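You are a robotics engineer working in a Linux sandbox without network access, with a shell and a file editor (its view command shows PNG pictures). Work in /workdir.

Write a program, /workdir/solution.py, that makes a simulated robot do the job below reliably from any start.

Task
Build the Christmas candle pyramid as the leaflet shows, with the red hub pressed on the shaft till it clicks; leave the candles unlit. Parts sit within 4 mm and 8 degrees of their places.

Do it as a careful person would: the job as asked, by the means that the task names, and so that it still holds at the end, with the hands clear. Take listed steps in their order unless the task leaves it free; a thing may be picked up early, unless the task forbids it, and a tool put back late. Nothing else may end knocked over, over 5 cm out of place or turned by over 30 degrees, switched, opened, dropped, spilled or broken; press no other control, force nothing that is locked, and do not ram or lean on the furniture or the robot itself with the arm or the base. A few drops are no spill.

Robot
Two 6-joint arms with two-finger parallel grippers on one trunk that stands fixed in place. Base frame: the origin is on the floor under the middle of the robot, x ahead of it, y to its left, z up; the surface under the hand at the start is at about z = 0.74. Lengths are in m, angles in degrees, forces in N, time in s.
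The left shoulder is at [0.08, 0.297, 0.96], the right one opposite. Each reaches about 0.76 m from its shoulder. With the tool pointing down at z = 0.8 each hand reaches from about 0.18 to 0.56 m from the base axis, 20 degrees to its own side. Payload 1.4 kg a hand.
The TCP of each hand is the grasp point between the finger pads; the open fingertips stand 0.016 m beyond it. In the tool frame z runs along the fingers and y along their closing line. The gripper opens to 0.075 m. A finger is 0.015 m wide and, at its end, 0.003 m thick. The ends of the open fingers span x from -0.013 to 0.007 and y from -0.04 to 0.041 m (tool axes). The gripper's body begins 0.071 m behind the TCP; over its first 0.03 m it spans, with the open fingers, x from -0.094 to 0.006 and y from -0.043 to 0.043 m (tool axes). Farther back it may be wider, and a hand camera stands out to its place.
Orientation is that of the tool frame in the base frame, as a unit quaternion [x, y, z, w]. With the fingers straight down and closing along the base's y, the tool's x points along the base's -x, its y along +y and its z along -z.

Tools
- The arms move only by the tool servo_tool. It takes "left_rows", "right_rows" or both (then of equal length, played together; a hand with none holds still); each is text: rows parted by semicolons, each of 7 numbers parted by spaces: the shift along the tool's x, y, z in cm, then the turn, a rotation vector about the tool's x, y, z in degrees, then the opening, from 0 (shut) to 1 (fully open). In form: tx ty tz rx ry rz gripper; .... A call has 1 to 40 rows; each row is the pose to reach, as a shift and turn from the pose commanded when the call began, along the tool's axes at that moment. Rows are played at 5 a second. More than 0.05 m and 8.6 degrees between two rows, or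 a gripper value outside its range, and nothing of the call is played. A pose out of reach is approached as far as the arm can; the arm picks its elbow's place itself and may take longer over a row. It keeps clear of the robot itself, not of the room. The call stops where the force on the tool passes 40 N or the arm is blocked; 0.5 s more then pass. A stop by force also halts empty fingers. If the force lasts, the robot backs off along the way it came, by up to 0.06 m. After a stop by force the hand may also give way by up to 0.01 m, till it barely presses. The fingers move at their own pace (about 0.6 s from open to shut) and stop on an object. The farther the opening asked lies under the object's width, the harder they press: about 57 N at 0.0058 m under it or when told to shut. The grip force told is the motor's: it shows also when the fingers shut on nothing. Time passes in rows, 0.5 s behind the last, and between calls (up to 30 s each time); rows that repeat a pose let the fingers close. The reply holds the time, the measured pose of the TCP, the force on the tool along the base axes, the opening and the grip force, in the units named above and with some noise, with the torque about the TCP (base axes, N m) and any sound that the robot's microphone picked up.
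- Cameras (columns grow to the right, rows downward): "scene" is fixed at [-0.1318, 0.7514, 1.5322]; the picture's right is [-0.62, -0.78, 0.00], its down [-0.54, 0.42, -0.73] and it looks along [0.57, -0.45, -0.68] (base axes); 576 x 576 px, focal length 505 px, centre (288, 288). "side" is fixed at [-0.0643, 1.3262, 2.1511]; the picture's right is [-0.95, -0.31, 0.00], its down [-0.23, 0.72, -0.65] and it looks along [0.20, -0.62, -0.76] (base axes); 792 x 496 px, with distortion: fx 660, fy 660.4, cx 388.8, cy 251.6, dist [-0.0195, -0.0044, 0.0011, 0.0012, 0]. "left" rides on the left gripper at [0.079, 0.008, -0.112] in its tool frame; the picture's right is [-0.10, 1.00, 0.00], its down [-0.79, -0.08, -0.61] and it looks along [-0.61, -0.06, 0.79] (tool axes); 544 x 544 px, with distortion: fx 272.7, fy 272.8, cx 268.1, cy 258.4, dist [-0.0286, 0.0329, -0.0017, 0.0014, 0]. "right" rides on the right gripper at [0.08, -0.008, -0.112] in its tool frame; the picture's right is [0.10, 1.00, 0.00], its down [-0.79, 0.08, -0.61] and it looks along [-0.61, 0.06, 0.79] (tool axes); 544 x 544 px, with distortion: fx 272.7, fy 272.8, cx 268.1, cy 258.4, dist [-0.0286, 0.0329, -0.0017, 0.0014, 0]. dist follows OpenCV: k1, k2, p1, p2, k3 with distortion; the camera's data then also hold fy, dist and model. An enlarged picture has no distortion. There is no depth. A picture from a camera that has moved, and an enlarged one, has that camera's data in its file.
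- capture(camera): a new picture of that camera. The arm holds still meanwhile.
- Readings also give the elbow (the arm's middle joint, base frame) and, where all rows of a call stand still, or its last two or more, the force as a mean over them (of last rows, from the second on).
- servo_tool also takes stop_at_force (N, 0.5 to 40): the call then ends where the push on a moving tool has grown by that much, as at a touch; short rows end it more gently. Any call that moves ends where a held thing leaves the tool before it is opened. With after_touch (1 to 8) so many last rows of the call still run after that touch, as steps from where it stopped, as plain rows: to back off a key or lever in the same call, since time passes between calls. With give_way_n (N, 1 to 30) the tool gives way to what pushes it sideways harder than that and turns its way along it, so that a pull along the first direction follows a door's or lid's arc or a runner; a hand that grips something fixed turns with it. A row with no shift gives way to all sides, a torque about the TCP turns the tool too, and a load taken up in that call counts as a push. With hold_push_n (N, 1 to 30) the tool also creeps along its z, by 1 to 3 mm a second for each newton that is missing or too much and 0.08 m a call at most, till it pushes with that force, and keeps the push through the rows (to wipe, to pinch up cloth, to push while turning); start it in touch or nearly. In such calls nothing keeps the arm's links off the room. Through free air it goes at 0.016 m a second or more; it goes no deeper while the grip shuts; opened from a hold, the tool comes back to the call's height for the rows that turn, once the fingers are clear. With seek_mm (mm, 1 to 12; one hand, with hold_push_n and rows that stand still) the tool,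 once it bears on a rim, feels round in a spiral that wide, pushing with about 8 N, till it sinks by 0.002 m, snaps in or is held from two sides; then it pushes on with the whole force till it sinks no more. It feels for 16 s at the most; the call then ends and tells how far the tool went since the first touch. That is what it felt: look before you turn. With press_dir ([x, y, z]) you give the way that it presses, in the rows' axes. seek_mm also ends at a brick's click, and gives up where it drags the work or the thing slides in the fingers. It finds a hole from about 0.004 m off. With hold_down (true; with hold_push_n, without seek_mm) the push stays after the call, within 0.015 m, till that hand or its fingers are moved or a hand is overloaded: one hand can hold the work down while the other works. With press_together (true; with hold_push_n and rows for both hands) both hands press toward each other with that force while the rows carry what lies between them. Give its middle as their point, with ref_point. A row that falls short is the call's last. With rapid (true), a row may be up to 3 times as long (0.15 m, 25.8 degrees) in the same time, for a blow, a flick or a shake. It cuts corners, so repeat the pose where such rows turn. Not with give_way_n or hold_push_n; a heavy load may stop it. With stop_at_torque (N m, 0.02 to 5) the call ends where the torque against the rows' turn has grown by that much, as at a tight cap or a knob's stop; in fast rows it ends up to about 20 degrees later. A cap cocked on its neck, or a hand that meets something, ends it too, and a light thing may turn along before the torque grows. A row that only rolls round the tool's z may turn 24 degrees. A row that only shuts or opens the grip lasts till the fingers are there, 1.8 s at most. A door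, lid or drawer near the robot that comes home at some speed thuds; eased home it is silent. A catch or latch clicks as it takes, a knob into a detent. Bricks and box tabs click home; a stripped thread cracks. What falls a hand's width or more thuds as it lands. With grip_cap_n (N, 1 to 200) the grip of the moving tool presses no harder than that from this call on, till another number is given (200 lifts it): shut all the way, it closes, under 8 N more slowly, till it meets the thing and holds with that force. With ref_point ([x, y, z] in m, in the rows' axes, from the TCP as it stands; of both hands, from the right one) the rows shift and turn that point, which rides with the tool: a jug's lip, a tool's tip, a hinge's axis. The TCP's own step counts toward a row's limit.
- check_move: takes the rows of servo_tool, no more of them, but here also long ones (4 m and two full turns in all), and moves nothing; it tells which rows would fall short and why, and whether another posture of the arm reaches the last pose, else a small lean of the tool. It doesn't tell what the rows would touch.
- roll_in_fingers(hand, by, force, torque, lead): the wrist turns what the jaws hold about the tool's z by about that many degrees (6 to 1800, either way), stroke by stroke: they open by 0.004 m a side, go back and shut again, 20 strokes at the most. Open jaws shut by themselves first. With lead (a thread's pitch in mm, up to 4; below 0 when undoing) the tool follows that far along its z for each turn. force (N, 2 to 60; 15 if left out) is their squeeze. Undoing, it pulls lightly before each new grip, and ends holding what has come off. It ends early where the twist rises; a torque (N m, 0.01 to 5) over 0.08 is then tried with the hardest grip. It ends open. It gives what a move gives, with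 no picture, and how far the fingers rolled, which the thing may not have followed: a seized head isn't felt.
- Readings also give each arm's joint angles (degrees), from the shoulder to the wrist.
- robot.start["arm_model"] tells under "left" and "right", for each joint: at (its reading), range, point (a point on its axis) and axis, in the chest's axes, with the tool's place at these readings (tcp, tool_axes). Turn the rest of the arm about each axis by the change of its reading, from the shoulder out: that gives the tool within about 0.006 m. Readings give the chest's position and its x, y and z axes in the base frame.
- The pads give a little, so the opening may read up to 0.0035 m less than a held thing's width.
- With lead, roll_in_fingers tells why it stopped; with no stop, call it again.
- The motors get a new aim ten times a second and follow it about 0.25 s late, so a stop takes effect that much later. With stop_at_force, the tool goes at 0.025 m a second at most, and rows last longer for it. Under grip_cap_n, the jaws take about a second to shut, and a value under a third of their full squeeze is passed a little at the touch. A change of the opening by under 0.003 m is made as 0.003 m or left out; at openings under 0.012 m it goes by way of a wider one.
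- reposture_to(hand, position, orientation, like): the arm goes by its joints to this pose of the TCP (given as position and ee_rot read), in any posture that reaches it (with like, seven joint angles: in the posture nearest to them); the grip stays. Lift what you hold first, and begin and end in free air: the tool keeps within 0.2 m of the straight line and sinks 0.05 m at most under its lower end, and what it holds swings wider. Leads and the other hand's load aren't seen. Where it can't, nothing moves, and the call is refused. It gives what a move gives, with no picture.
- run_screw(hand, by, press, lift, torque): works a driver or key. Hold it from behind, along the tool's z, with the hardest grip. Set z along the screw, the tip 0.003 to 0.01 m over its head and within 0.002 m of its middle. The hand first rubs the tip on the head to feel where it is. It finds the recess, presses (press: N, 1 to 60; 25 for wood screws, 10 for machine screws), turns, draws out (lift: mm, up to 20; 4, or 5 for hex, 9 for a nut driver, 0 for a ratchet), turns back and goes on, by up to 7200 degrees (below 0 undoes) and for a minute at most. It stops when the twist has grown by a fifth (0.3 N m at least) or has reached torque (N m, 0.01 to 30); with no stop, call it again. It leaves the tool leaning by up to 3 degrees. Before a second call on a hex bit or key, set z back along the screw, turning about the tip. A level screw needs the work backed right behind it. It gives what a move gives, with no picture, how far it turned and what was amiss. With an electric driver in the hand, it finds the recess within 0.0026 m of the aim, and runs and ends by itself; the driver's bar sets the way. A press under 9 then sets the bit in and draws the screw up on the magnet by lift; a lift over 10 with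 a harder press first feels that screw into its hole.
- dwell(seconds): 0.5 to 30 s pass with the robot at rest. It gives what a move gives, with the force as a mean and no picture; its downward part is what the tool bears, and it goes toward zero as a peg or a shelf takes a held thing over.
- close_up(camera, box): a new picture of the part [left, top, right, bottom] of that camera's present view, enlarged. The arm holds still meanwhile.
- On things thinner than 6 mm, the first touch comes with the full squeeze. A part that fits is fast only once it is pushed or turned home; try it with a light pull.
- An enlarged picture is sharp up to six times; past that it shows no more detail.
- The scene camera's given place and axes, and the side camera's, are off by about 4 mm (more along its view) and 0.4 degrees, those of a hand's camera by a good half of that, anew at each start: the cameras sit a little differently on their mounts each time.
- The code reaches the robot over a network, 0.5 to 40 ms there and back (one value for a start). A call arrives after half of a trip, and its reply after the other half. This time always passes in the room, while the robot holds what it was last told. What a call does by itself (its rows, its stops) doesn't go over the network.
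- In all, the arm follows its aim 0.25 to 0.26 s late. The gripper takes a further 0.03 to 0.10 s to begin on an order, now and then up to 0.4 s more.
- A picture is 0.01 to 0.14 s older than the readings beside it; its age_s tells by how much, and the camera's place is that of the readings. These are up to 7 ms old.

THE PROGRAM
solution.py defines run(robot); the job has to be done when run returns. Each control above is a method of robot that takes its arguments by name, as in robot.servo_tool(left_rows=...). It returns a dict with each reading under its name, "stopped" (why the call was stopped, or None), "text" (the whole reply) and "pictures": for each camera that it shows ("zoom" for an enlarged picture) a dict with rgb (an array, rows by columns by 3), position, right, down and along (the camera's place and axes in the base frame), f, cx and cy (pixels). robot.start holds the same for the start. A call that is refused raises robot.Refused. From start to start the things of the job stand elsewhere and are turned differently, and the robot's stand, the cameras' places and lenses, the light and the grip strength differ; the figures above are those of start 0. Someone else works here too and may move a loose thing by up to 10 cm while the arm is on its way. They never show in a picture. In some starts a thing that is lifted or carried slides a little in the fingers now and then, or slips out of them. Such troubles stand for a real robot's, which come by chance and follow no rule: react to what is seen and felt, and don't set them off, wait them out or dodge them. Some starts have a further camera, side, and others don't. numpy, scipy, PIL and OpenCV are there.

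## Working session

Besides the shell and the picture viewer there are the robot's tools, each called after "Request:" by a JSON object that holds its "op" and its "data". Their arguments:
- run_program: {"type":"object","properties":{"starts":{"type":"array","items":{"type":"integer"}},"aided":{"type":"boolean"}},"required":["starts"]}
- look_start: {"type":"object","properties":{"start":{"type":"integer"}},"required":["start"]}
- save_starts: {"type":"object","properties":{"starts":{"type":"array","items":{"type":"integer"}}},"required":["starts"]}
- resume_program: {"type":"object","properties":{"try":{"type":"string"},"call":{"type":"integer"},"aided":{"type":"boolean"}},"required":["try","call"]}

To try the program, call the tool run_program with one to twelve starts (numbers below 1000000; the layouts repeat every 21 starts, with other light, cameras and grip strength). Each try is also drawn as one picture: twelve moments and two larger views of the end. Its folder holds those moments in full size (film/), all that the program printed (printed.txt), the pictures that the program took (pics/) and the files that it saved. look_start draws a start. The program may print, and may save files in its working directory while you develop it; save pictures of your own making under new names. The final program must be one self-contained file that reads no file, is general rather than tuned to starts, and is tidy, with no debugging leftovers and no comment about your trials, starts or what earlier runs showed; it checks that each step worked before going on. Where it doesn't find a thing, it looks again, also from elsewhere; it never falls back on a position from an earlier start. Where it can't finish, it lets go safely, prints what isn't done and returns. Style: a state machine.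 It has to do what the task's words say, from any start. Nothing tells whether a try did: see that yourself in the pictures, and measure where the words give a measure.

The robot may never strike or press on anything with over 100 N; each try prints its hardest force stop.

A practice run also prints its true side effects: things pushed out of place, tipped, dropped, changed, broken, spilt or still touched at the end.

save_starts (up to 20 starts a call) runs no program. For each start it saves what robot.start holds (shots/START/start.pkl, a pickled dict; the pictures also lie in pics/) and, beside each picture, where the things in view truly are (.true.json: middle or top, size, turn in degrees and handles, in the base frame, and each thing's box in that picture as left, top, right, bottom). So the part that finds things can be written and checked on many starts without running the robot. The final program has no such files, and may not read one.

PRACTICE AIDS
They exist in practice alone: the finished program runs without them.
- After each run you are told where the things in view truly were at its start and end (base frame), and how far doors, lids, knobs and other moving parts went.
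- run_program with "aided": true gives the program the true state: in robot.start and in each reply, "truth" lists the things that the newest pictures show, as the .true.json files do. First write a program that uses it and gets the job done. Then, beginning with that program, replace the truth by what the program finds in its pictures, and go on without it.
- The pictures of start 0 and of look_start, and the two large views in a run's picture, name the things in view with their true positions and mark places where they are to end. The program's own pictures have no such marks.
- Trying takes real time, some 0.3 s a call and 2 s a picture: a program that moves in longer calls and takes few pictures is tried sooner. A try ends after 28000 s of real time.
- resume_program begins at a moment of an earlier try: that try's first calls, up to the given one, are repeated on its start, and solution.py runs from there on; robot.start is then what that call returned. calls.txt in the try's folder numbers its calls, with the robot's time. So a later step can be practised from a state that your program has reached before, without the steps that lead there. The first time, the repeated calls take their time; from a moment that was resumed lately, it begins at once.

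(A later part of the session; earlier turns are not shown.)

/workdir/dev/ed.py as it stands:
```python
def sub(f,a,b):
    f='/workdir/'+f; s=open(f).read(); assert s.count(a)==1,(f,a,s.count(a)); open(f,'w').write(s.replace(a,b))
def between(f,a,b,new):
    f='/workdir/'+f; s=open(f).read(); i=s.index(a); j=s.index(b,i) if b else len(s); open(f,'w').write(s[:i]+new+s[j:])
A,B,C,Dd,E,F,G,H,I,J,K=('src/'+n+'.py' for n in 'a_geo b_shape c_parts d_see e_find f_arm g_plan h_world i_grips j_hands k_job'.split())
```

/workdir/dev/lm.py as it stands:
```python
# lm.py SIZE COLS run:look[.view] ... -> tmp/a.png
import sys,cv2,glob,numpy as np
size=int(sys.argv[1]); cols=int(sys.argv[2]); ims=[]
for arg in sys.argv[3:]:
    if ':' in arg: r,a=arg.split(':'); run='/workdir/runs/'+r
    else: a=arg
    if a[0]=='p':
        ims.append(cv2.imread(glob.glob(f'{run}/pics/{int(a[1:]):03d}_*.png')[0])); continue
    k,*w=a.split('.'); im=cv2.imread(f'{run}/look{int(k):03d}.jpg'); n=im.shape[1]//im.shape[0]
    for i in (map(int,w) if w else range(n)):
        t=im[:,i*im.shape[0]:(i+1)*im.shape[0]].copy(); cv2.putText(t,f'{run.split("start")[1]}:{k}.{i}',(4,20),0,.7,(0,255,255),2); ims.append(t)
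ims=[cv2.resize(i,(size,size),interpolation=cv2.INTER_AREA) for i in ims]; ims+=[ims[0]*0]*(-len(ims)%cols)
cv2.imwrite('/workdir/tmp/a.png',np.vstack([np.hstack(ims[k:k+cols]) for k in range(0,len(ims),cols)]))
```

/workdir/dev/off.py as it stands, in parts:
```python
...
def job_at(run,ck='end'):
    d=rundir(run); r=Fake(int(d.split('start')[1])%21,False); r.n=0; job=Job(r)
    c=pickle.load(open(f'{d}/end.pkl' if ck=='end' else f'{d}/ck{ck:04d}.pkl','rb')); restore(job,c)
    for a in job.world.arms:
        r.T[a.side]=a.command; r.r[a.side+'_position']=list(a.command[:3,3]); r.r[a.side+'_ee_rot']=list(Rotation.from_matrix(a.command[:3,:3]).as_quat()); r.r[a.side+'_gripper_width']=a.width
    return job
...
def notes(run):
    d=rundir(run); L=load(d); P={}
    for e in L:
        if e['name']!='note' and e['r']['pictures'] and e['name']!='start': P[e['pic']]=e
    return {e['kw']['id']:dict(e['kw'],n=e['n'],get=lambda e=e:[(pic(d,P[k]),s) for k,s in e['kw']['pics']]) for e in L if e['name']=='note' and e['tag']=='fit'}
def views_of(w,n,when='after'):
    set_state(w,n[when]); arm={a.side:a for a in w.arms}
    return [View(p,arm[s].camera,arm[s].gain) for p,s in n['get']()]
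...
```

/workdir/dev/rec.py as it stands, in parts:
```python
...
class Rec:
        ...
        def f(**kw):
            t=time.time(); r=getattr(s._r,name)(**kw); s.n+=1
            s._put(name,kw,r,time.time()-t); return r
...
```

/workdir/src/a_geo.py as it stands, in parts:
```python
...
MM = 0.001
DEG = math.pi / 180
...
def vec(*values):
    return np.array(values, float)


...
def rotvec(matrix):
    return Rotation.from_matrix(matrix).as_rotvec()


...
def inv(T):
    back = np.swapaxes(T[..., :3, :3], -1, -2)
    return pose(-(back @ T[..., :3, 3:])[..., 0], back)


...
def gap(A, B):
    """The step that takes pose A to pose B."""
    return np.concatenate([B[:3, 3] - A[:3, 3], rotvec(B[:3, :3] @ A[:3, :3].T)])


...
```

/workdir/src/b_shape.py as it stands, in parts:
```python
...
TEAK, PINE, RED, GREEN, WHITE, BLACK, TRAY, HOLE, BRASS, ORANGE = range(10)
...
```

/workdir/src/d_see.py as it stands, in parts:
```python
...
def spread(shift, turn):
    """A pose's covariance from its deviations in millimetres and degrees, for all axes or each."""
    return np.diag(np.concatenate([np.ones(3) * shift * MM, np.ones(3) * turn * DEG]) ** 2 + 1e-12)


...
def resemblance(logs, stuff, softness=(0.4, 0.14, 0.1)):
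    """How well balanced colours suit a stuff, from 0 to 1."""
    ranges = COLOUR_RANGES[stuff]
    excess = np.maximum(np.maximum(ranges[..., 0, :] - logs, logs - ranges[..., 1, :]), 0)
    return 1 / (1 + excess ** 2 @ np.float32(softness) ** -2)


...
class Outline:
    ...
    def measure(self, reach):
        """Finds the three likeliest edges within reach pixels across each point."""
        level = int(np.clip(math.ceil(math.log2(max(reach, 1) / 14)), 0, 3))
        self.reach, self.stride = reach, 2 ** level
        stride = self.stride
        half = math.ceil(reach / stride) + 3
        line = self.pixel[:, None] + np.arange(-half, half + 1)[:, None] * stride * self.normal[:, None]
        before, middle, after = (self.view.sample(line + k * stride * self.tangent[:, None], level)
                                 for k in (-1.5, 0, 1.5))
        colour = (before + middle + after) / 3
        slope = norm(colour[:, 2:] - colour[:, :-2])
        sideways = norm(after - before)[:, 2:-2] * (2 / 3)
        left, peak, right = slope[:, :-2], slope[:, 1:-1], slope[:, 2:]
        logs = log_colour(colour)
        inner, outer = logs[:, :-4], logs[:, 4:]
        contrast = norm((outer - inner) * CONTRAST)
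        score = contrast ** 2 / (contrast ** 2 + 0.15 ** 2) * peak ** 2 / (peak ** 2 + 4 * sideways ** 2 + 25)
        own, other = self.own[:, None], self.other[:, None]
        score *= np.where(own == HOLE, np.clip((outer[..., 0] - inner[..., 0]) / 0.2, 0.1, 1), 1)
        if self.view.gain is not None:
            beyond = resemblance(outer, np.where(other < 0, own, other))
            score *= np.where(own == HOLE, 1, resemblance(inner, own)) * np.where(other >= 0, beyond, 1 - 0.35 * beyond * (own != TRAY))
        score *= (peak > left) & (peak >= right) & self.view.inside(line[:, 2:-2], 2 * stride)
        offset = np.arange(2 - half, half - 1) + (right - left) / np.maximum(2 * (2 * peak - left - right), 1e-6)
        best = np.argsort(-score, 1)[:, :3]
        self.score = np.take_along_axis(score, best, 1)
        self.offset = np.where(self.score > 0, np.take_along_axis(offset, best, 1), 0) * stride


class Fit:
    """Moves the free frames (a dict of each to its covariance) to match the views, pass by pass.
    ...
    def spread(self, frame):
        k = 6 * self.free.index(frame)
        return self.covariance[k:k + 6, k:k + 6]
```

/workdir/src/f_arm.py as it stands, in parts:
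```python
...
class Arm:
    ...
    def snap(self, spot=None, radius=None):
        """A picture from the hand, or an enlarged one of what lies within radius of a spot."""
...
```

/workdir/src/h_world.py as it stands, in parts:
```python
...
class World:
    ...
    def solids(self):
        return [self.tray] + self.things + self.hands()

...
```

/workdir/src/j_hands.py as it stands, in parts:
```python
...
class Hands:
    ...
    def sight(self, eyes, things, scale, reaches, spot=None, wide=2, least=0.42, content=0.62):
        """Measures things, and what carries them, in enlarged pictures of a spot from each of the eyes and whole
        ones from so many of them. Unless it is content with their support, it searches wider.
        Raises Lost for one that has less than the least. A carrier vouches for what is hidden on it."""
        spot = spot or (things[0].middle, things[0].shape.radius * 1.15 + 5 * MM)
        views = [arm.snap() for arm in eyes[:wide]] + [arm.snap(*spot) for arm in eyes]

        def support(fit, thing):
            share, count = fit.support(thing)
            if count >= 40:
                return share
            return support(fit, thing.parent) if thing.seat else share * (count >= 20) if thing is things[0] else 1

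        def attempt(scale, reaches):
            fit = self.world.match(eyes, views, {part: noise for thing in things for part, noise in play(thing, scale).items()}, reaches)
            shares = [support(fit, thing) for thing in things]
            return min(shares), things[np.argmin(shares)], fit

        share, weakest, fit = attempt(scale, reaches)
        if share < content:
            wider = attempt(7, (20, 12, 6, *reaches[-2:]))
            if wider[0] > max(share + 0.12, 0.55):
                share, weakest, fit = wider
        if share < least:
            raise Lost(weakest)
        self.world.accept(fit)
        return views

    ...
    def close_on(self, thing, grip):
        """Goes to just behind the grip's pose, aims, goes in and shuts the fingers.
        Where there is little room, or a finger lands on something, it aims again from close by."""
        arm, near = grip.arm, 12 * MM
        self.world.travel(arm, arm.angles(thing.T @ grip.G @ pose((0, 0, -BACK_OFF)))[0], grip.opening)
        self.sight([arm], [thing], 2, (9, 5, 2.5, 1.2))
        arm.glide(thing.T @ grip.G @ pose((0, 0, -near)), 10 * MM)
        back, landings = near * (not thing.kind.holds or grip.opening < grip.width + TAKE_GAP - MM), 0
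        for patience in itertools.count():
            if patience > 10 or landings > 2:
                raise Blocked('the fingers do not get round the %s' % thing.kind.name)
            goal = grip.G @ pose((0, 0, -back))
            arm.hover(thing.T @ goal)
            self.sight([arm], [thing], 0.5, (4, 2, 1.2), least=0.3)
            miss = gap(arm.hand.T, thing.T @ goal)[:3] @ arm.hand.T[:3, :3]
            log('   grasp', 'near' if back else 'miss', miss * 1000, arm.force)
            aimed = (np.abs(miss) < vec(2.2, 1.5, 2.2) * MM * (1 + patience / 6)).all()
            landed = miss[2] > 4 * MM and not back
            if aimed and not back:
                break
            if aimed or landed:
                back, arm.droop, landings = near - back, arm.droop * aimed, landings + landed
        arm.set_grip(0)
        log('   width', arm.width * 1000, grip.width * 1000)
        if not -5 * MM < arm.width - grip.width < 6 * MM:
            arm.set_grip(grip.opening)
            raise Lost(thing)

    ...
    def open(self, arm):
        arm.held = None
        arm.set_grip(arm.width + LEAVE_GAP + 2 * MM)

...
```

```bash
cd /workdir && awk '/^== put call 142/{p=1} p{print; n++} n>95{exit}' runs/034_start60/dev.txt | grep -v "^       \(base\|turntable\)" | cut -c1-170
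```

```text
== put call 142 cpu 52
   put left lean 41 [17.29 30.02 21.88] 12.0
   eyes 2 [array([ 0.06, -0.09, -0.99]), array([ 0.08,  0.88, -0.47])] 0.2748841549814932
     look 40 tray 0.83/599 | l  -0.1   1.7   0.2  -0.0   0.0   0.2 m4 | r  -1.0   1.1  -0.2   0.4   0.1   0.3 m5
       tree      0.57/421   2.0   0.4  -2.4  -0.1   0.9   0.3 | sd   0.4   0.4   0.4   1.4   0.7   1.7
     look 41 WIDE tray 0.84/599 | l  -0.1   1.7   0.2  -0.0   0.0   0.2 m4 | r  -1.1   1.1  -0.2   0.4   0.1   0.3 m5
       tree      0.57/422   2.0   0.4  -2.6  -0.2   0.6   0.5 | sd   0.4   0.4   0.4   3.4   0.7   4.0
   at [ -1.16  -0.7  -18.76] [0.71 0.67 0.01] short [-2.15 -1.35 -0.06] [-9.51  0.04  0.7 ]
      hover [-0.61  0.54 -2.52] droop [0. 0. 0.] warp [1.36 0.99 0.64]
      hover [ 1.69 -0.5   2.1 ] droop [-0.24  0.22 -1.01] warp [1.36 0.99 0.64]
      hover [-0.07 -0.02 -0.94] droop [ 0.43  0.02 -0.17] warp [1.36 0.99 0.64]
     look 42 tray 0.92/313 | l  -1.4  -0.7  -1.0  -0.0   0.1  -0.1 m6 | r  -0.1   0.1   0.1   0.0  -0.0   0.0 m1
       tree      0.53/360   0.3   0.1  -0.5  -0.1   0.0  -0.2 | sd   0.3   0.4   0.4   1.4   0.6   1.7
     look 43 WIDE tray 0.92/313 | l  -1.3  -0.6  -1.1  -0.0   0.1  -0.0 m6 | r  -0.1   0.1   0.2   0.0  -0.0  -0.0 m1
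       tree      0.55/362   0.3  -0.3  -0.9   0.2  -0.2  -0.1 | sd   0.4   0.5   0.4   3.5   0.8   4.2
   at [ 0.69  1.05 -5.61] [ 0.15 -0.21  0.  ] short [-0.24  0.09 -1.33] [-7.42 -0.15  1.62]
     look 44 tray 0.93/317 | l   0.6   1.2   1.2  -0.1  -0.2   0.1 m4 | r  -0.2   0.0   0.1  -0.0  -0.0  -0.0 m1
       tree      0.58/360  -0.3  -0.1   0.1   0.1  -0.4   0.0 | sd   0.3   0.4   0.4   1.4   0.6   1.7
     look 45 WIDE tray 0.92/317 | l   0.7   1.2   1.2  -0.1  -0.2   0.1 m4 | r  -0.1  -0.0   0.0  -0.0  -0.0  -0.0 m0
       tree      0.58/362  -0.4  -0.3   0.1   0.3  -0.5   0.2 | sd   0.4   0.5   0.4   3.5   0.7   4.1
   at [-0.45  0.74 -1.78] [ 0.24  1.78 -0.01] short [ 0.31  1.51 -3.98] [2.56 1.02 3.03]
     look 46 tray 0.93/308 | l   0.5   1.3   2.5  -0.4  -0.2   0.2 m11 | r  -0.1  -0.0   0.0  -0.0  -0.0  -0.0 m0
       tree      0.61/367  -0.2  -0.1  -0.0   0.1  -0.2   0.2 | sd   0.3   0.4   0.4   1.5   0.7   1.7
     look 47 WIDE tray 0.93/308 | l   0.5   1.3   2.5  -0.4  -0.2   0.2 m11 | r  -0.1  -0.0   0.0  -0.0  -0.0  -0.0 m0
       tree      0.59/366  -0.3  -0.2  -0.0   0.2  -0.4   0.3 | sd   0.4   0.5   0.4   3.5   0.7   4.1
   at [-0.67  0.88 -1.68] [ 1.74  0.38 -0.03] short [ 0.31  1.21 -6.43] [-9.48  1.93  6.6 ]
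      hover [ 0.37 -0.64  1.15] droop [ 0.4   0.01 -0.54] warp [1.78 0.91 0.95]
     look 48 tray 0.94/303 | l  -0.8   0.1  -1.8   0.1   0.1  -0.0 m6 | r   0.1  -0.1  -0.0  -0.0  -0.0  -0.0 m0
       tree      0.60/362  -0.1  -0.0  -0.1   0.0  -0.3   0.1 | sd   0.3   0.3   0.4   1.5   0.6   1.7
     look 49 WIDE tray 0.94/302 | l  -0.8   0.2  -1.8   0.1   0.1  -0.0 m6 | r   0.0  -0.1  -0.0  -0.0  -0.0  -0.0 m0
       tree      0.60/360  -0.2  -0.1  -0.3   0.1  -0.6   0.2 | sd   0.4   0.5   0.4   3.6   0.7   4.1
   at [ 1.13 -0.64 -1.69] [-0.57 -0.77  0.01] short [ 1.19 -0.62  0.81] [ 3.8  -0.07  0.14]
     look 50 tray 0.92/308 | l  -0.1   0.7   1.0  -0.2  -0.1   0.1 m2 | r  -0.1  -0.0  -0.0  -0.0  -0.0  -0.0 m0
       tree      0.54/365  -0.2  -0.0   0.0   0.0  -0.2   0.0 | sd   0.3   0.4   0.4   1.5   0.6   1.7
     look 51 WIDE tray 0.92/308 | l  -0.0   0.7   1.0  -0.2  -0.1   0.1 m2 | r  -0.0  -0.1  -0.0  -0.0  -0.0  -0.0 m0
       tree      0.55/366  -0.1  -0.1   0.1   0.1   0.1   0.1 | sd   0.4   0.5   0.4   3.6   0.8   4.2
   at [-1.8   2.05 -1.79] [ 1.18  1.28 -0.02] short [-0.82  1.53 -3.9 ] [-8.73  1.23  2.31]
      hover [-0.52 -0.05 -1.72] droop [ 0.55 -0.25 -0.08] warp [1.69 1.15 0.41]
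     look 52 tray 0.93/307 | l   0.2   0.0   0.7  -0.0  -0.1   0.0 m1 | r   0.1  -0.1  -0.0  -0.0  -0.0  -0.0 m1
       tree      0.53/360  -0.2   0.1   0.2  -0.1  -0.2   0.1 | sd   0.3   0.3   0.3   1.5   0.6   1.8
     look 53 WIDE tray 0.93/307 | l   0.1   0.0   0.8  -0.0  -0.1   0.0 m2 | r   0.1  -0.1  -0.0  -0.0  -0.0  -0.0 m1
       tree      0.60/363  -0.3   0.1   0.3   0.1  -0.2   0.4 | sd   0.3   0.4   0.4   3.6   0.7   4.1
   at [-1.    0.51 -6.62] [-0.19 -0.76  0.01] short [ 0.35  0.11 -1.55] [ 3.8  -0.37  0.54]
     look 54 tray 0.92/312 | l  -0.2   0.8   0.0  -0.1  -0.0   0.1 m1 | r  -0.1  -0.0  -0.1  -0.0  -0.0  -0.0 m0
       tree      0.58/361   0.1  -0.1  -0.2   0.1  -0.0  -0.0 | sd   0.3   0.3   0.4   1.6   0.6   1.8
     look 55 WIDE tray 0.92/303 | l  -0.1   0.8  -0.0  -0.1  -0.0   0.1 m1 | r  -0.0  -0.1  -0.1  -0.0  -0.0  -0.0 m0
       tree      0.55/366   0.1  -0.3  -0.3   0.3  -0.1   0.1 | sd   0.4   0.5   0.4   3.6   0.7   4.2
   at [-1.92  1.99 -1.65] [ 1.2   1.68 -0.02] short [-1.28  2.5  -5.59] [-5.21  0.36  0.25]
      hover [-0.85  0.13 -2.06] droop [ 0.34 -0.26 -0.77] warp [1.7  0.87 0.66]
     look 56 tray 0.93/306 | l  -0.4   0.6  -0.4   0.0   0.0   0.1 m1 | r   0.1  -0.1  -0.0  -0.0  -0.0  -0.0 m1
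       tree      0.56/363   0.1  -0.1  -0.1   0.1   0.2   0.1 | sd   0.3   0.3   0.3   1.6   0.6   1.8
     look 57 WIDE tray 0.93/306 | l  -0.4   0.5  -0.4   0.0   0.0   0.1 m2 | r   0.0  -0.1  -0.0  -0.0  -0.0  -0.0 m0
       tree      0.56/361   0.1  -0.3  -0.0   0.2   0.2   0.4 | sd   0.4   0.4   0.4   3.6   0.7   4.2
   at [-1.19 -0.11 -6.48] [ 0.06 -0.69  0.01] short [-0.56  0.07 -2.93] [-8.23  2.03  1.02]
     look 58 tray 0.91/308 | l  -0.5  -0.3   0.6  -0.2  -0.1  -0.0 m1 | r  -0.1  -0.0  -0.0  -0.0  -0.0  -0.0 m0
       tree      0.57/365  -0.2  -0.1   0.1   0.0  -0.1  -0.0 | sd   0.3   0.3   0.4   1.6   0.6   1.8
     look 59 WIDE tray 0.91/307 | l  -0.4  -0.3   0.6  -0.2  -0.1  -0.0 m1 | r  -0.0  -0.0  -0.0  -0.0  -0.0  -0.0 m0
       tree      0.57/368  -0.1  -0.1   0.3   0.2   0.3  -0.2 | sd   0.4   0.4   0.4   3.6   0.7   4.2
```

```bash
cd /workdir && awk '/^== hand_over call 175/{p=1} p{print; n++} n>60{exit}' runs/034_start53/dev.txt | cut -c1-170
```

```text
== hand_over call 175 cpu 59
     look 51 tray 0.83/289 | l  -2.2   0.5   0.0  -0.0   0.0  -0.3 m8
       tree      0.47/209  -0.6   0.2  -0.2  -0.1  -0.2  -0.1 | sd   0.6   0.2   1.0   2.0   0.6   0.7
     look 52 WIDE tray 0.83/289 | l  -2.2   0.6   0.1  -0.0   0.0  -0.3 m8
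       tree      0.46/209  -0.6   0.2  -0.2  -0.2  -0.2  -0.1 | sd   0.7   0.2   1.1   5.1   0.6   1.4
     look 53 tray 0.85/396 | r  -2.0  -0.5  -1.7  -0.2  -0.1  -0.1 m6
       tree      0.69/144   1.7  -0.5  -0.7  -0.1   0.3  -1.1 | sd   0.4   0.8   0.5   2.5   0.5   1.3
      hover [ 0.08 -0.04 -0.79] droop [0. 0. 0.] warp [ 0.13  0.05 -0.19]
     look 54 tray 0.81/383 | r  -0.5  -0.3  -0.3  -0.0   0.1  -0.1 m1
       tree      0.24/159  -0.2  -0.1  -0.0  -0.0   0.0  -0.2 | sd   0.3   0.7   0.4   2.5   0.6   1.2
     look 55 WIDE tray 0.82/382 | r  -0.5  -0.3  -0.3  -0.0   0.1  -0.1 m1
       tree      0.25/159  -0.2  -0.4  -0.1  -0.0   0.2  -0.6 | sd   0.4   1.1   0.5   5.5   0.7   2.1
!! trouble Lost('the tree is not where it was') 
== recover call 185 cpu 60
     look 56 tray 0.67/953 | l  -1.8   0.1  -0.4  -0.0   0.0  -0.2 m4 | r  -4.5  -1.1   0.3   0.3   0.1   0.4 m24
   regain 0.56 [ 2.59 -3.97 -0.    0.2  -0.58 -1.07]
== plan call 192 cpu 61
   route tree 9.2 [('left', 106, array([ 0.,  3., 18.])), ('right', 54, array([-2.,  1., 50.]))] turn 0 0.3s
== hand_over call 192 cpu 61
     look 57 tray 0.83/282 | l   0.4   1.1   0.4   0.0  -0.1  -0.1 m8
       tree      0.40/209   1.2   0.1  -1.6  -0.0  -0.6  -0.0 | sd   0.6   0.2   1.0   2.4   0.6   0.8
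     look 58 WIDE tray 0.83/282 | l   0.4   1.1   0.4   0.0  -0.1  -0.1 m8
       tree      0.42/209   1.5   0.2  -2.1  -0.1  -0.6   0.1 | sd   0.7   0.2   1.1   5.2   0.6   1.5
     look 59 tray 0.85/380 | r  -0.6  -0.9  -1.4  -0.1   0.2  -0.2 m4
       tree      0.70/126   2.4   0.5  -3.8  -0.5   0.1  -1.1 | sd   0.4   1.3   0.6   2.8   0.6   1.5
      hover [1.65 0.36 0.2 ] droop [0. 0. 0.] warp [ 0.11 -0.34  0.24]
      hover [0.11 0.52 0.3 ] droop [0.66 0.14 0.08] warp [ 0.11 -0.34  0.24]
     look 60 tray 0.82/377 | r  -0.9   0.2  -0.1  -0.0   0.0   0.0 m1
       tree      0.20/140  -0.1  -0.1   0.2  -0.0   0.1  -0.1 | sd   0.4   1.0   0.6   2.8   0.7   1.3
     look 61 WIDE tray 0.81/379 | r  -0.9   0.1  -0.1  -0.0   0.0   0.0 m1
       tree      0.06/95   -0.9   0.4  -7.1  -0.1  13.5   0.2 | sd   1.0   2.4   1.4   5.5   2.1   4.9
!! trouble Lost('the tree is not where it was') 
== recover call 204 cpu 62
     look 62 tray 0.79/961 | l   0.1   0.7   0.2   0.0  -0.1  -0.1 m3 | r  -3.6   2.1   0.3   0.5   0.1   0.7 m34
   regain 0.60 [ 0.09 -0.96 -0.21 -0.19 -0.71 -1.23]
== plan call 211 cpu 63
   route tree 9.2 [('left', 106, array([-0.,  0., 21.])), ('right', 54, array([-2.,  1., 50.]))] turn 0 0.2s
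== hand_over call 211 cpu 64
     look 63 tray 0.83/287 | l   0.3   1.0  -0.0   0.0   0.0  -0.0 m5
       tree      0.45/208  -0.2  -0.0   0.5   0.0  -0.4   0.1 | sd   0.6   0.2   1.0   2.4   0.6   0.8
     look 64 WIDE tray 0.83/287 | l   0.4   1.0  -0.0   0.0   0.0  -0.0 m5
       tree      0.50/210  -0.3  -0.0   0.7   0.0  -0.5   0.0 | sd   0.7   0.2   1.1   5.3   0.6   1.5
     look 65 tray 0.83/370 | r  -0.3  -0.7  -0.4  -0.1   0.1  -0.0 m2
       tree      0.70/127   0.8   0.4  -0.4  -0.3   0.2  -0.9 | sd   0.4   1.2   0.6   2.8   0.6   1.5
      hover [-0.82 -0.6   0.59] droop [0. 0. 0.] warp [-0.19 -0.31 -0.31]
     look 66 tray 0.82/375 | r  -0.4  -0.0   0.1   0.0   0.0  -0.1 m1
       tree      0.22/143  -0.1  -0.0   0.2  -0.1  -0.1  -0.2 | sd   0.3   0.9   0.5   2.8   0.6   1.2
     look 67 WIDE tray 0.82/375 | r  -0.4  -0.1   0.1   0.0   0.0  -0.1 m1
       tree      0.23/135  -0.0   0.1   0.3  -0.5   0.0  -0.8 | sd   0.4   1.1   0.6   5.7   0.7   2.2
!! trouble Lost('the tree is not where it was') 
== recover call 222 cpu 64
     look 68 tray 0.82/963 | l  -0.0   0.8   0.2   0.0   0.0  -0.1 m3 | r  -2.6   2.1   0.0   0.3   0.2   0.6 m21
   regain 0.59 [ 0.23 -1.32  0.06 -0.48 -0.41 -1.12]
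== plan call 229 cpu 66
   route tree 9.2 [('left', 106, array([ 0.,  1., 20.])), ('right', 54, array([-2.,  1., 50.]))] turn 0 0.3s
== hand_over call 229 cpu 66
     look 69 tray 0.85/287 | l   0.0   0.7  -0.0   0.0   0.0  -0.0 m2
       tree      0.40/208  -0.0  -0.0   0.1  -0.0  -0.1  -0.1 | sd   0.6   0.2   1.0   2.4   0.6   0.8
     look 70 WIDE tray 0.85/287 | l  -0.0   0.7   0.0   0.0   0.0  -0.0 m2
       tree      0.41/208  -0.1  -0.0   0.1  -0.0  -0.3  -0.1 | sd   0.7   0.2   1.1   5.3   0.6   1.5
     look 71 tray 0.84/366 | r   0.1  -0.5  -0.5  -0.2   0.1  -0.1 m3
```

```bash
cd /workdir && rm -f tmp/a.png && python3 dev/lm.py 520 3 034_start60:44.1 44.2 58.2 034_start53:51.1 53.1 54.1 && ls tmp/a.png
```

```text
tmp/a.png
```

View /workdir/tmp/a.png

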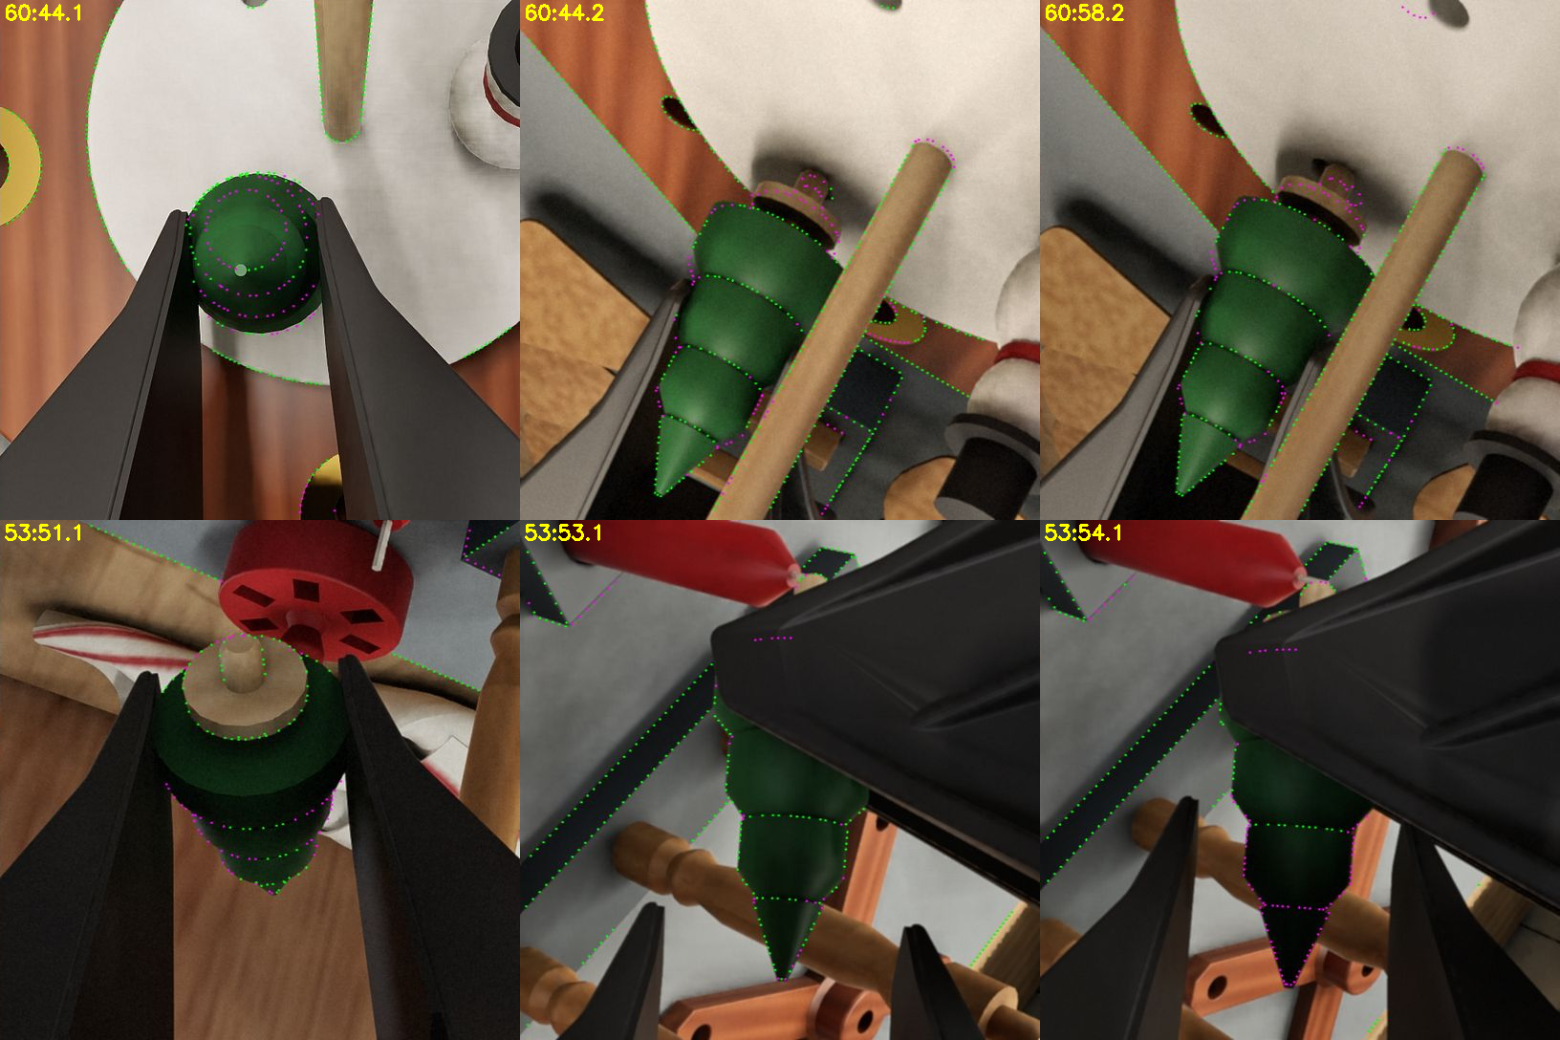

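```bash
cd /workdir/dev && cat > e5.py <<'EOF'
from ed import *
sub(J,'''        Raises Lost for one that has less than the least. A carrier vouches for what is hidden on it."""''',
'''        Raises Lost for one that has less than the least. A carrier vouches for what is hidden on it,
        and a round one shows its turn by what it carries."""''')
sub(J,'''[arm.snap(*spot) for arm in eyes]

        def support''','''[arm.snap(*spot) for arm in eyes]
        loose = things + [rider for rider in self.world.things if rider.parent in things and rider.parent.kind.round]

        def support''')
sub(J,'for thing in things for part, noise in play','for thing in loose for part, noise in play')
sub(J,"(4, 2, 1.2), least=0.3)","(4, 2, 1.2), least=0.12)")
sub(Dd,'''            score *= np.where(own == HOLE, 1, resemblance(inner, own)) * np.where''','''            shade = np.clip((3.2 - inner[..., 0]) / 0.5, 0, 0.8) * (own == GREEN)
            score *= np.where(own == HOLE, 1, np.maximum(resemblance(inner, own), shade))
            score *= np.where''')
EOF
python3 e5.py; cat > t1.py <<'EOF'
from off import *
def replay(run,ids,things,scale,reaches,follow):
    job=job_at(run); w=job.world; N=notes(run)
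    for i in ids:
        n=N[i]; views=views_of(w,n,'before'); arms=[a for s in n['sides'] for a in w.arms if a.side==s]
        free={a.hand:d for a,d in zip(arms,n['doubt'])}|{w.parts[k]:c for k,c in n['loose'].items()}
        if follow: free|={t:spread(.5,1.5) for t in w.things if t.parent is job.turntable and t not in free}
        l0={f:f.local for f in free}; fr=[f for f in free if isinstance(f,Thing)]
        fit=Fit(views,[w.tray]+fr,w.solids(),free,n['reaches'])
        print(i,n['reaches'][0],' | '.join('%s %.2f/%d %s'%(f.kind.name,*fit.support(f),np.round(gap(l0[f],f.local)/vec(MM,MM,MM,DEG,DEG,DEG),1)) for f in fr if f is not job.base))
replay('034_start53',[51,53,54,60,66],0,0,0,0)
for f in(0,1): replay('034_start60',[42,44,46,48,50,51,52,54,55,58,59],0,0,0,f)
EOF
export OMP_NUM_THREADS=1 OPENBLAS_NUM_THREADS=1; python3 t1.py | cut -c1-200
```

```text
51 7 tree 0.54/209 [-0.6  0.1 -0.1 -0.1 -0.3 -0.1]
53 9 tree 0.68/144 [ 1.7 -0.5 -0.7 -0.1  0.4 -1.1]
54 4 tree 0.66/159 [-0.3 -0.2 -0.   0.1 -0.   0.1]
60 4 tree 0.70/140 [-0.1 -0.1  0.3  0.   0.1 -0. ]
66 4 tree 0.69/143 [-0.1  0.   0.2 -0.1 -0.1 -0.2]
42 4 tree 0.54/360 [ 0.3  0.1 -0.4 -0.1  0.1 -0.2] | turntable 0.86/471 [-0.  -0.   0.   0.1 -0.   0.1]
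44 4 tree 0.59/360 [-0.3 -0.1  0.1  0.1 -0.4  0. ] | turntable 0.96/457 [ 0.  -0.1 -0.1 -0.3  1.4 -0.6]
46 5 tree 0.62/367 [-0.2 -0.1  0.   0.1 -0.2  0.2] | turntable 0.97/458 [-0.  -0.1 -0.  -0.1  0.2 -0.5]
48 4 tree 0.61/362 [-0.1 -0.  -0.1  0.  -0.3  0.1] | turntable 0.97/465 [-0.1  0.   0.  -0.3 -0.9 -0.2]
50 4 tree 0.56/365 [-0.2 -0.   0.   0.  -0.1  0. ] | turntable 0.92/461 [-0.1 -0.  -0.   0.1  0.8 -0.1]
51 20 tree 0.57/366 [-0.1 -0.1  0.1  0.1 -0.  -0. ] | turntable 0.97/461 [-0.2 -0.   0.   0.1  0.8 -4.1]
52 4 tree 0.54/360 [-0.2  0.1  0.2 -0.1 -0.2  0.1] | turntable 0.91/475 [ 0.1  0.   0.  -0.1 -1.2  0. ]
54 4 tree 0.59/361 [ 0.1 -0.1 -0.2  0.1  0.   0. ] | turntable 0.92/453 [-0.1 -0.  -0.   0.1  1.  -0.1]
55 20 tree 0.57/366 [ 0.1 -0.3 -0.3  0.3 -0.   0.1] | turntable 0.97/453 [-0.3 -0.   0.   0.1  1.1 -6.8]
58 4 tree 0.58/363 [-0.2 -0.1  0.1  0.  -0.1 -0.1] | turntable 0.90/455 [-0.  -0.  -0.   0.1  1.1 -0.1]
59 20 tree 0.58/368 [-0.1 -0.1  0.3  0.1  0.3 -0.2] | turntable 0.97/448 [-0.1 -0.   0.   0.1  1.1 -9.4]
42 4 tree 0.52/361 [ 0.3  0.1 -0.4 -0.1  0.  -0.2] | turntable 0.86/472 [-0.  -0.   0.   0.1 -0.   0.1] | snowman 0.62/256 [-0.1 -0.  -0.1  0.1  0.   0. ]
44 4 tree 0.60/360 [-0.3 -0.1  0.1  0.1 -0.4  0. ] | turntable 0.96/457 [-0.  -0.1 -0.  -0.4  1.4 -0.8] | snowman 0.67/268 [-0.1  0.1  0.1 -0.6  0.1 -0. ]
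46 5 tree 0.63/366 [-0.3 -0.1  0.   0.1 -0.3  0.2] | turntable 0.97/457 [-0.  -0.1 -0.  -0.1  0.2 -0.5] | snowman 0.66/262 [-0.1  0.  -0.1 -0.4  0.  -0. ]
48 4 tree 0.61/362 [-0.1 -0.  -0.1  0.  -0.3  0.1] | turntable 0.96/462 [-0.1  0.   0.  -0.3 -0.9 -0.2] | snowman 0.60/255 [-0.1  0.  -0.1 -0.2 -0.  -0. ]
50 4 tree 0.57/365 [-0.2 -0.   0.   0.  -0.2  0. ] | turntable 0.95/461 [-0.1  0.  -0.   0.   0.7 -2.8] | snowman 0.62/250 [-0.1  0.3 -0.1 -0.8 -0.   0. ]
51 20 tree 0.58/366 [-0.1 -0.1  0.2  0.1  0.1  0. ] | turntable 0.97/461 [-0.1 -0.   0.   0.   0.8 -4.1] | snowman 0.61/249 [-0.1  0.  -0.1 -0.2 -0.  -0. ]
52 4 tree 0.55/360 [-0.2  0.1  0.2 -0.1 -0.1  0.1] | turntable 0.97/473 [ 0.1  0.   0.  -0.2 -1.2 -3. ] | snowman 0.58/244 [ 0.1  0.2 -0.1 -0.4 -0.2  0. ]
54 4 tree 0.59/361 [ 0.1 -0.1 -0.2  0.1  0.  -0. ] | turntable 0.95/453 [-0.1 -0.  -0.   0.   1.  -5.3] | snowman 0.56/263 [-0.1  0.4 -0.1 -0.9  0.   0. ]
55 20 tree 0.58/366 [ 0.1 -0.3 -0.2  0.2  0.   0.1] | turntable 0.97/455 [-0.3 -0.  -0.   0.1  1.1 -6.9] | snowman 0.62/262 [-0.2  0.  -0.1 -0.2  0.   0. ]
58 4 tree 0.58/363 [-0.2 -0.1  0.1  0.  -0.1 -0.1] | turntable 0.91/457 [-0.  -0.   0.   0.   1.  -6.8] | snowman 0.55/263 [-0.1  0.4 -0.  -1.4 -0.  -0. ]
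59 20 tree 0.59/371 [-0.2 -0.1  0.3  0.1  0.3 -0.2] | turntable 0.97/448 [-0.1 -0.  -0.   0.1  1.1 -9.4] | snowman 0.56/269 [-0.1  0.  -0.1 -0.2 -0.  -0. ]
```

```bash
cd /workdir/dev && cat > t1.py <<'EOF'
from off import *
def replay(run,ids,zs):
    job=job_at(run); w=job.world; N=notes(run)
    for i in ids:
        n=N[i]; views=views_of(w,n,'after'); arms=[a for s in n['sides'] for a in w.arms if a.side==s]
        free={a.hand:d for a,d in zip(arms,n['doubt'])}|{w.parts[k]:c for k,c in n['loose'].items()}
        free[job.turntable]=free[job.turntable]+spread((0,0,zs),0)
        l0={f:f.local for f in free}; fr=[f for f in free if isinstance(f,Thing)]
        fit=Fit(views,[w.tray]+fr,w.solids(),free,(5,3,2,1))
        held=arms[0].held
        print(i,' | '.join('%s %.2f/%d %s'%(f.kind.name,*fit.support(f),np.round(gap(l0[f],f.local)[:3]*1000,1)) for f in fr), 'tt',np.round(job.turntable.local[:3,3]*1000,1),np.round(rotvec(job.turntable.local[:3,:3])/DEG,1),'tree in tt',np.round((inv(job.turntable.T)@held.T)[:3,3]*1000,1))
for z in(0,3): replay('034_start60',[44,46,48,50],z)
EOF
export OMP_NUM_THREADS=1 OPENBLAS_NUM_THREADS=1; python3 t1.py | cut -c1-250; cd ..; python3 - <<'EOF'
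import glob,re,collections,numpy as np
for f in sorted(glob.glob('/workdir/runs/034_*/dev.txt')):
    rt=None; H=collections.defaultdict(list)
    for l in open(f):
        if l.startswith('   route'): rt=l.split()[1]
        if l.startswith('   at '):
            v=[list(map(float,g.split())) for g in re.findall(r'\[([^\]]*)\]',l)]
            if v[2][2]<-3.3 and -3<v[0][2]<2: H[rt].append(v[0][2])
    print(f.split('/')[-2],{k:(len(v),round(float(np.median(v)),1)) for k,v in H.items()})
EOF
```

```text
44 tree 0.60/361 [-0.1 -0.1 -0. ] | turntable 0.97/458 [-0. -0. -0.] | base 0.95/402 [-0.   0.1 -0. ] tt [-0.1 -0.3  5.7] [-0.4  0.6 -0.8] tree in tt [17.9 29.7 24.8]
46 tree 0.56/368 [-0.1 -0.1 -0. ] | turntable 0.97/458 [-0. -0. -0.] | base 0.96/407 [-0.   0.1 -0. ] tt [-0.2 -0.3  5.7] [-0.4  0.7 -1.2] tree in tt [18.1 29.6 24.7]
48 tree 0.61/360 [-0.1 -0.  -0.1] | turntable 0.97/463 [ 0.  0. -0.] | base 0.95/416 [ 0.  0. -0.] tt [-0.2 -0.3  5.7] [-0.6 -0.3 -1.4] tree in tt [16.3 31.  24.7]
50 tree 0.56/365 [-0. -0.  0.] | turntable 0.92/463 [-0.1 -0.  -0. ] | base 0.98/398 [-0.  0. -0.] tt [-0.3 -0.3  5.7] [-0.5  0.6 -1.4] tree in tt [19.3 28.3 24.8]
44 tree 0.60/361 [-0.1 -0.1 -0. ] | turntable 0.97/455 [-0.  -0.  -0.1] | base 0.95/402 [-0.   0.1 -0. ] tt [-0.1 -0.3  5.6] [-0.3  0.6 -0.8] tree in tt [17.9 29.7 24.9]
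46 tree 0.56/366 [-0.1 -0.1 -0. ] | turntable 0.97/458 [-0.   0.  -0.1] | base 0.97/407 [-0.   0.1 -0. ] tt [-0.2 -0.3  5.6] [-0.3  0.7 -1.2] tree in tt [18.1 29.6 24.7]
48 tree 0.60/360 [-0.  -0.  -0.1] | turntable 0.97/463 [ 0.  0. -0.] | base 0.95/416 [ 0.  0. -0.] tt [-0.2 -0.3  5.7] [-0.6 -0.3 -1.4] tree in tt [16.3 30.9 24.7]
50 tree 0.56/363 [-0. -0.  0.] | turntable 0.91/463 [-0. -0. -0.] | base 0.98/398 [-0.  0. -0.] tt [-0.3 -0.3  5.6] [-0.5  0.6 -1.4] tree in tt [19.3 28.3 24.8]
034_start42 {}
034_start43 {}
034_start44 {}
034_start45 {'candle': (1, 0.9)}
034_start46 {'paddle': (1, -0.4)}
034_start47 {'tree': (30, -0.8)}
034_start48 {'paddle': (7, -0.6)}
034_start50 {}
034_start53 {}
034_start56 {'paddle': (4, 0.1)}
034_start57 {'tree': (2, 0.8)}
034_start60 {'tree': (30, -0.4)}
```

```bash
cd /workdir && awk '/^== put call 224/{p=1} p{print} /^== put call 400/{exit}' runs/034_start47/dev.txt | grep -A3 "look\|^   at" | awk '/look/{id=$2 $3} /turntable/{tt=$2" yaw "$8} /^   at/{print id, tt, $0}' | cut -c1-150 | head -40; rm -f tmp/a.png; python3 dev/lm.py 520 3 034_start47:68.2 76.2 100.2 && ls tmp/a.png
```

```text
65WIDE 0.90/722 yaw 0.4    at [ -0.8   -0.41 -21.01] [1.98 0.29 0.03] short [-2.85 -2.58 -1.41] [-8.34  1.22  1.56]
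67WIDE 0.97/493 yaw 0.0    at [ 0.88  0.7  -4.82] [0.17 0.08 0.  ] short [ 0.27 -0.3  -0.47] [-7.83  0.62  1.86]
69WIDE 0.95/481 yaw -1.7    at [-0.8   1.02 -1.44] [ 0.68  1.94 -0.02] short [-1.12  1.32 -4.78] [6.38 0.63 1.14]
71WIDE 0.96/503 yaw -0.6    at [-0.75 -0.35 -5.62] [-0.46 -0.97  0.01] short [-0.69  0.12 -2.09] [-7.03  1.04  1.07]
73WIDE 0.95/472 yaw -4.1    at [-0.65  1.83 -1.44] [ 1.17  1.24 -0.02] short [-0.76  0.3  -5.37] [-5.93  0.86  1.77]
75WIDE 0.97/495 yaw -3.6    at [ 0.19  0.19 -5.39] [ 0.    0.21 -0.  ] short [-0.81 -0.06 -1.75] [-7.73  0.72  2.16]
77WIDE 0.96/477 yaw -7.7    at [-1.54  2.92 -1.43] [ 1.58  1.03 -0.04] short [-1.5   2.12 -6.17] [-5.2  -0.83  3.17]
79WIDE 0.97/486 yaw -7.2    at [ 0.27  0.36 -4.65] [-0.31 -0.65  0.01] short [-0.03 -0.18 -2.01] [ 2.81 -0.44 -0.09]
81WIDE 0.96/477 yaw -11.9    at [-0.68  3.61 -1.71] [ 2.34  1.09 -0.05] short [-1.26  2.5  -6.05] [5.08 0.4  2.33]
83WIDE 0.95/486 yaw -11.5    at [-0.36 -0.19 -4.9 ] [-0.32 -0.8   0.01] short [-0.39 -0.99 -2.08] [-6.81 -0.06  1.46]
85WIDE 0.96/479 yaw -17.0    at [-1.11  3.98 -1.71] [ 1.76  1.3  -0.04] short [-1.29  2.74 -6.13] [-4.91  0.28  1.27]
87WIDE 0.96/481 yaw -16.8    at [-0.17  0.98 -4.81] [-0.19 -0.82  0.01] short [-0.77  0.12 -2.01] [-8.01 -0.19  1.96]
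89WIDE 0.90/476 yaw -2.1    at [-0.47  4.16 -1.68] [ 1.9   1.67 -0.05] short [-0.5   3.08 -6.28] [ 0.19 -0.    1.5 ]
91WIDE 0.87/495 yaw 0.3    at [ 0.66  0.4  -5.32] [-0.4  -0.55  0.01] short [ 0.34 -0.58 -2.72] [-4.9  -0.42  1.87]
93WIDE 0.91/475 yaw 3.7    at [-0.68  4.11 -1.65] [ 2.65  1.22 -0.06] short [-0.93  2.83 -6.52] [6.27 0.83 1.94]
95WIDE 0.87/487 yaw -9.5    at [-0.17  0.29 -4.35] [-0.54 -1.35  0.02] short [-0.23 -0.02 -2.49] [-3.01 -0.07  1.38]
97WIDE 0.89/482 yaw -12.9    at [-0.28  3.18 -1.62] [ 2.11  1.37 -0.05] short [-0.53  2.39 -5.91] [-7.24  1.02  3.47]
99tray 0.79/675 yaw 0.0    at [  3.35   0.29 -13.47] [-1.23 -0.69  0.01] short [ 2.3  -0.27  1.15] [ 7.03 -0.73 -1.87]
100tray 0.83/506 yaw -0.4    at [ 0.84  0.41 -6.93] [-0.35 -0.26  0.  ] short [ 0.37  0.03 -1.23] [ 2.   -0.56  1.71]
101tray 0.84/479 yaw -0.2    at [-0.84 -0.68 -0.31] [ 1.39  0.68 -0.03] short [-0.45  0.8  -3.87] [8.59 0.08 2.25]
102tray 0.85/476 yaw -0.1    at [-0.97  0.32 -0.1 ] [ 0.91 -0.17 -0.02] short [-0.1   0.78 -4.91] [1.12 1.48 8.61]
104WIDE 0.83/493 yaw -3.5    at [ 0.01 -0.52 -4.35] [-1.23 -1.04  0.02] short [-0.52 -0.22 -1.2 ] [-0.81  0.28  0.1 ]
105tray 0.85/475 yaw 0.0    at [-0.16  1.41 -0.32] [ 0.97  0.9  -0.02] short [ 0.12  1.36 -3.11] [-4.83  0.48  3.57]
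107WIDE 0.83/503 yaw -0.6    at [-0.18  0.39 -6.48] [-0.39 -0.86  0.01] short [-0.54 -0.09 -2.18] [-6.95  1.64  1.87]
109WIDE 0.85/476 yaw -8.7    at [ 0.73  4.   -0.37] [ 1.26  0.8  -0.03] short [-0.33  2.26 -4.69] [2.49 0.15 1.82]
110tray 0.81/494 yaw -0.0    at [ 0.76  1.14 -4.27] [-0.42 -0.88  0.01] short [-0.06 -0.45 -0.88] [-8.9  -0.1  -0.15]
111tray 0.86/468 yaw -0.3    at [ 0.27  2.9  -0.4 ] [ 1.67  1.01 -0.03] short [-0.29  2.56 -5.13] [6.28 0.53 1.94]
112tray 0.82/493 yaw 0.2    at [-0.11  0.3  -5.44] [-0.02 -0.8   0.01] short [-0.3  -0.23 -1.97] [-8.41  0.11  0.95]
114WIDE 0.84/479 yaw 1.5    at [ 0.45  2.97 -0.38] [ 1.02  0.87 -0.02] short [ 0.    2.08 -5.05] [-6.22  0.86  0.67]
115tray 0.82/501 yaw 0.0    at [ 0.46  1.69 -4.92] [-0.01 -0.55  0.01] short [ 0.    0.45 -1.77] [-7.03  1.34  0.57]
117WIDE 0.82/482 yaw 3.8    at [ 0.49  4.13 -0.42] [ 1.22  0.77 -0.02] short [-0.46  2.47 -5.23] [-1.9  -0.65  2.19]
118tray 0.83/494 yaw -0.0    at [ 0.46  1.85 -4.6 ] [-0.19 -0.49  0.01] short [ 0.1   1.33 -1.94] [-7.91  0.12  0.75]
119tray 0.86/476 yaw -0.2    at [-1.16  2.39 -0.41] [ 2.06  1.28 -0.04] short [-0.71  2.96 -5.26] [4.19 0.29 0.93]
120tray 0.82/495 yaw 0.2    at [ 0.37  0.16 -5.78] [-0.04 -0.68  0.01] short [ 0.44 -0.01 -2.69] [-5.72  0.57  0.67]
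122WIDE 0.83/489 yaw 8.9    at [-0.54  2.87 -0.39] [ 1.54  0.95 -0.03] short [-0.46  2.89 -5.45] [-9.34  1.08  2.55]
tmp/a.png
```

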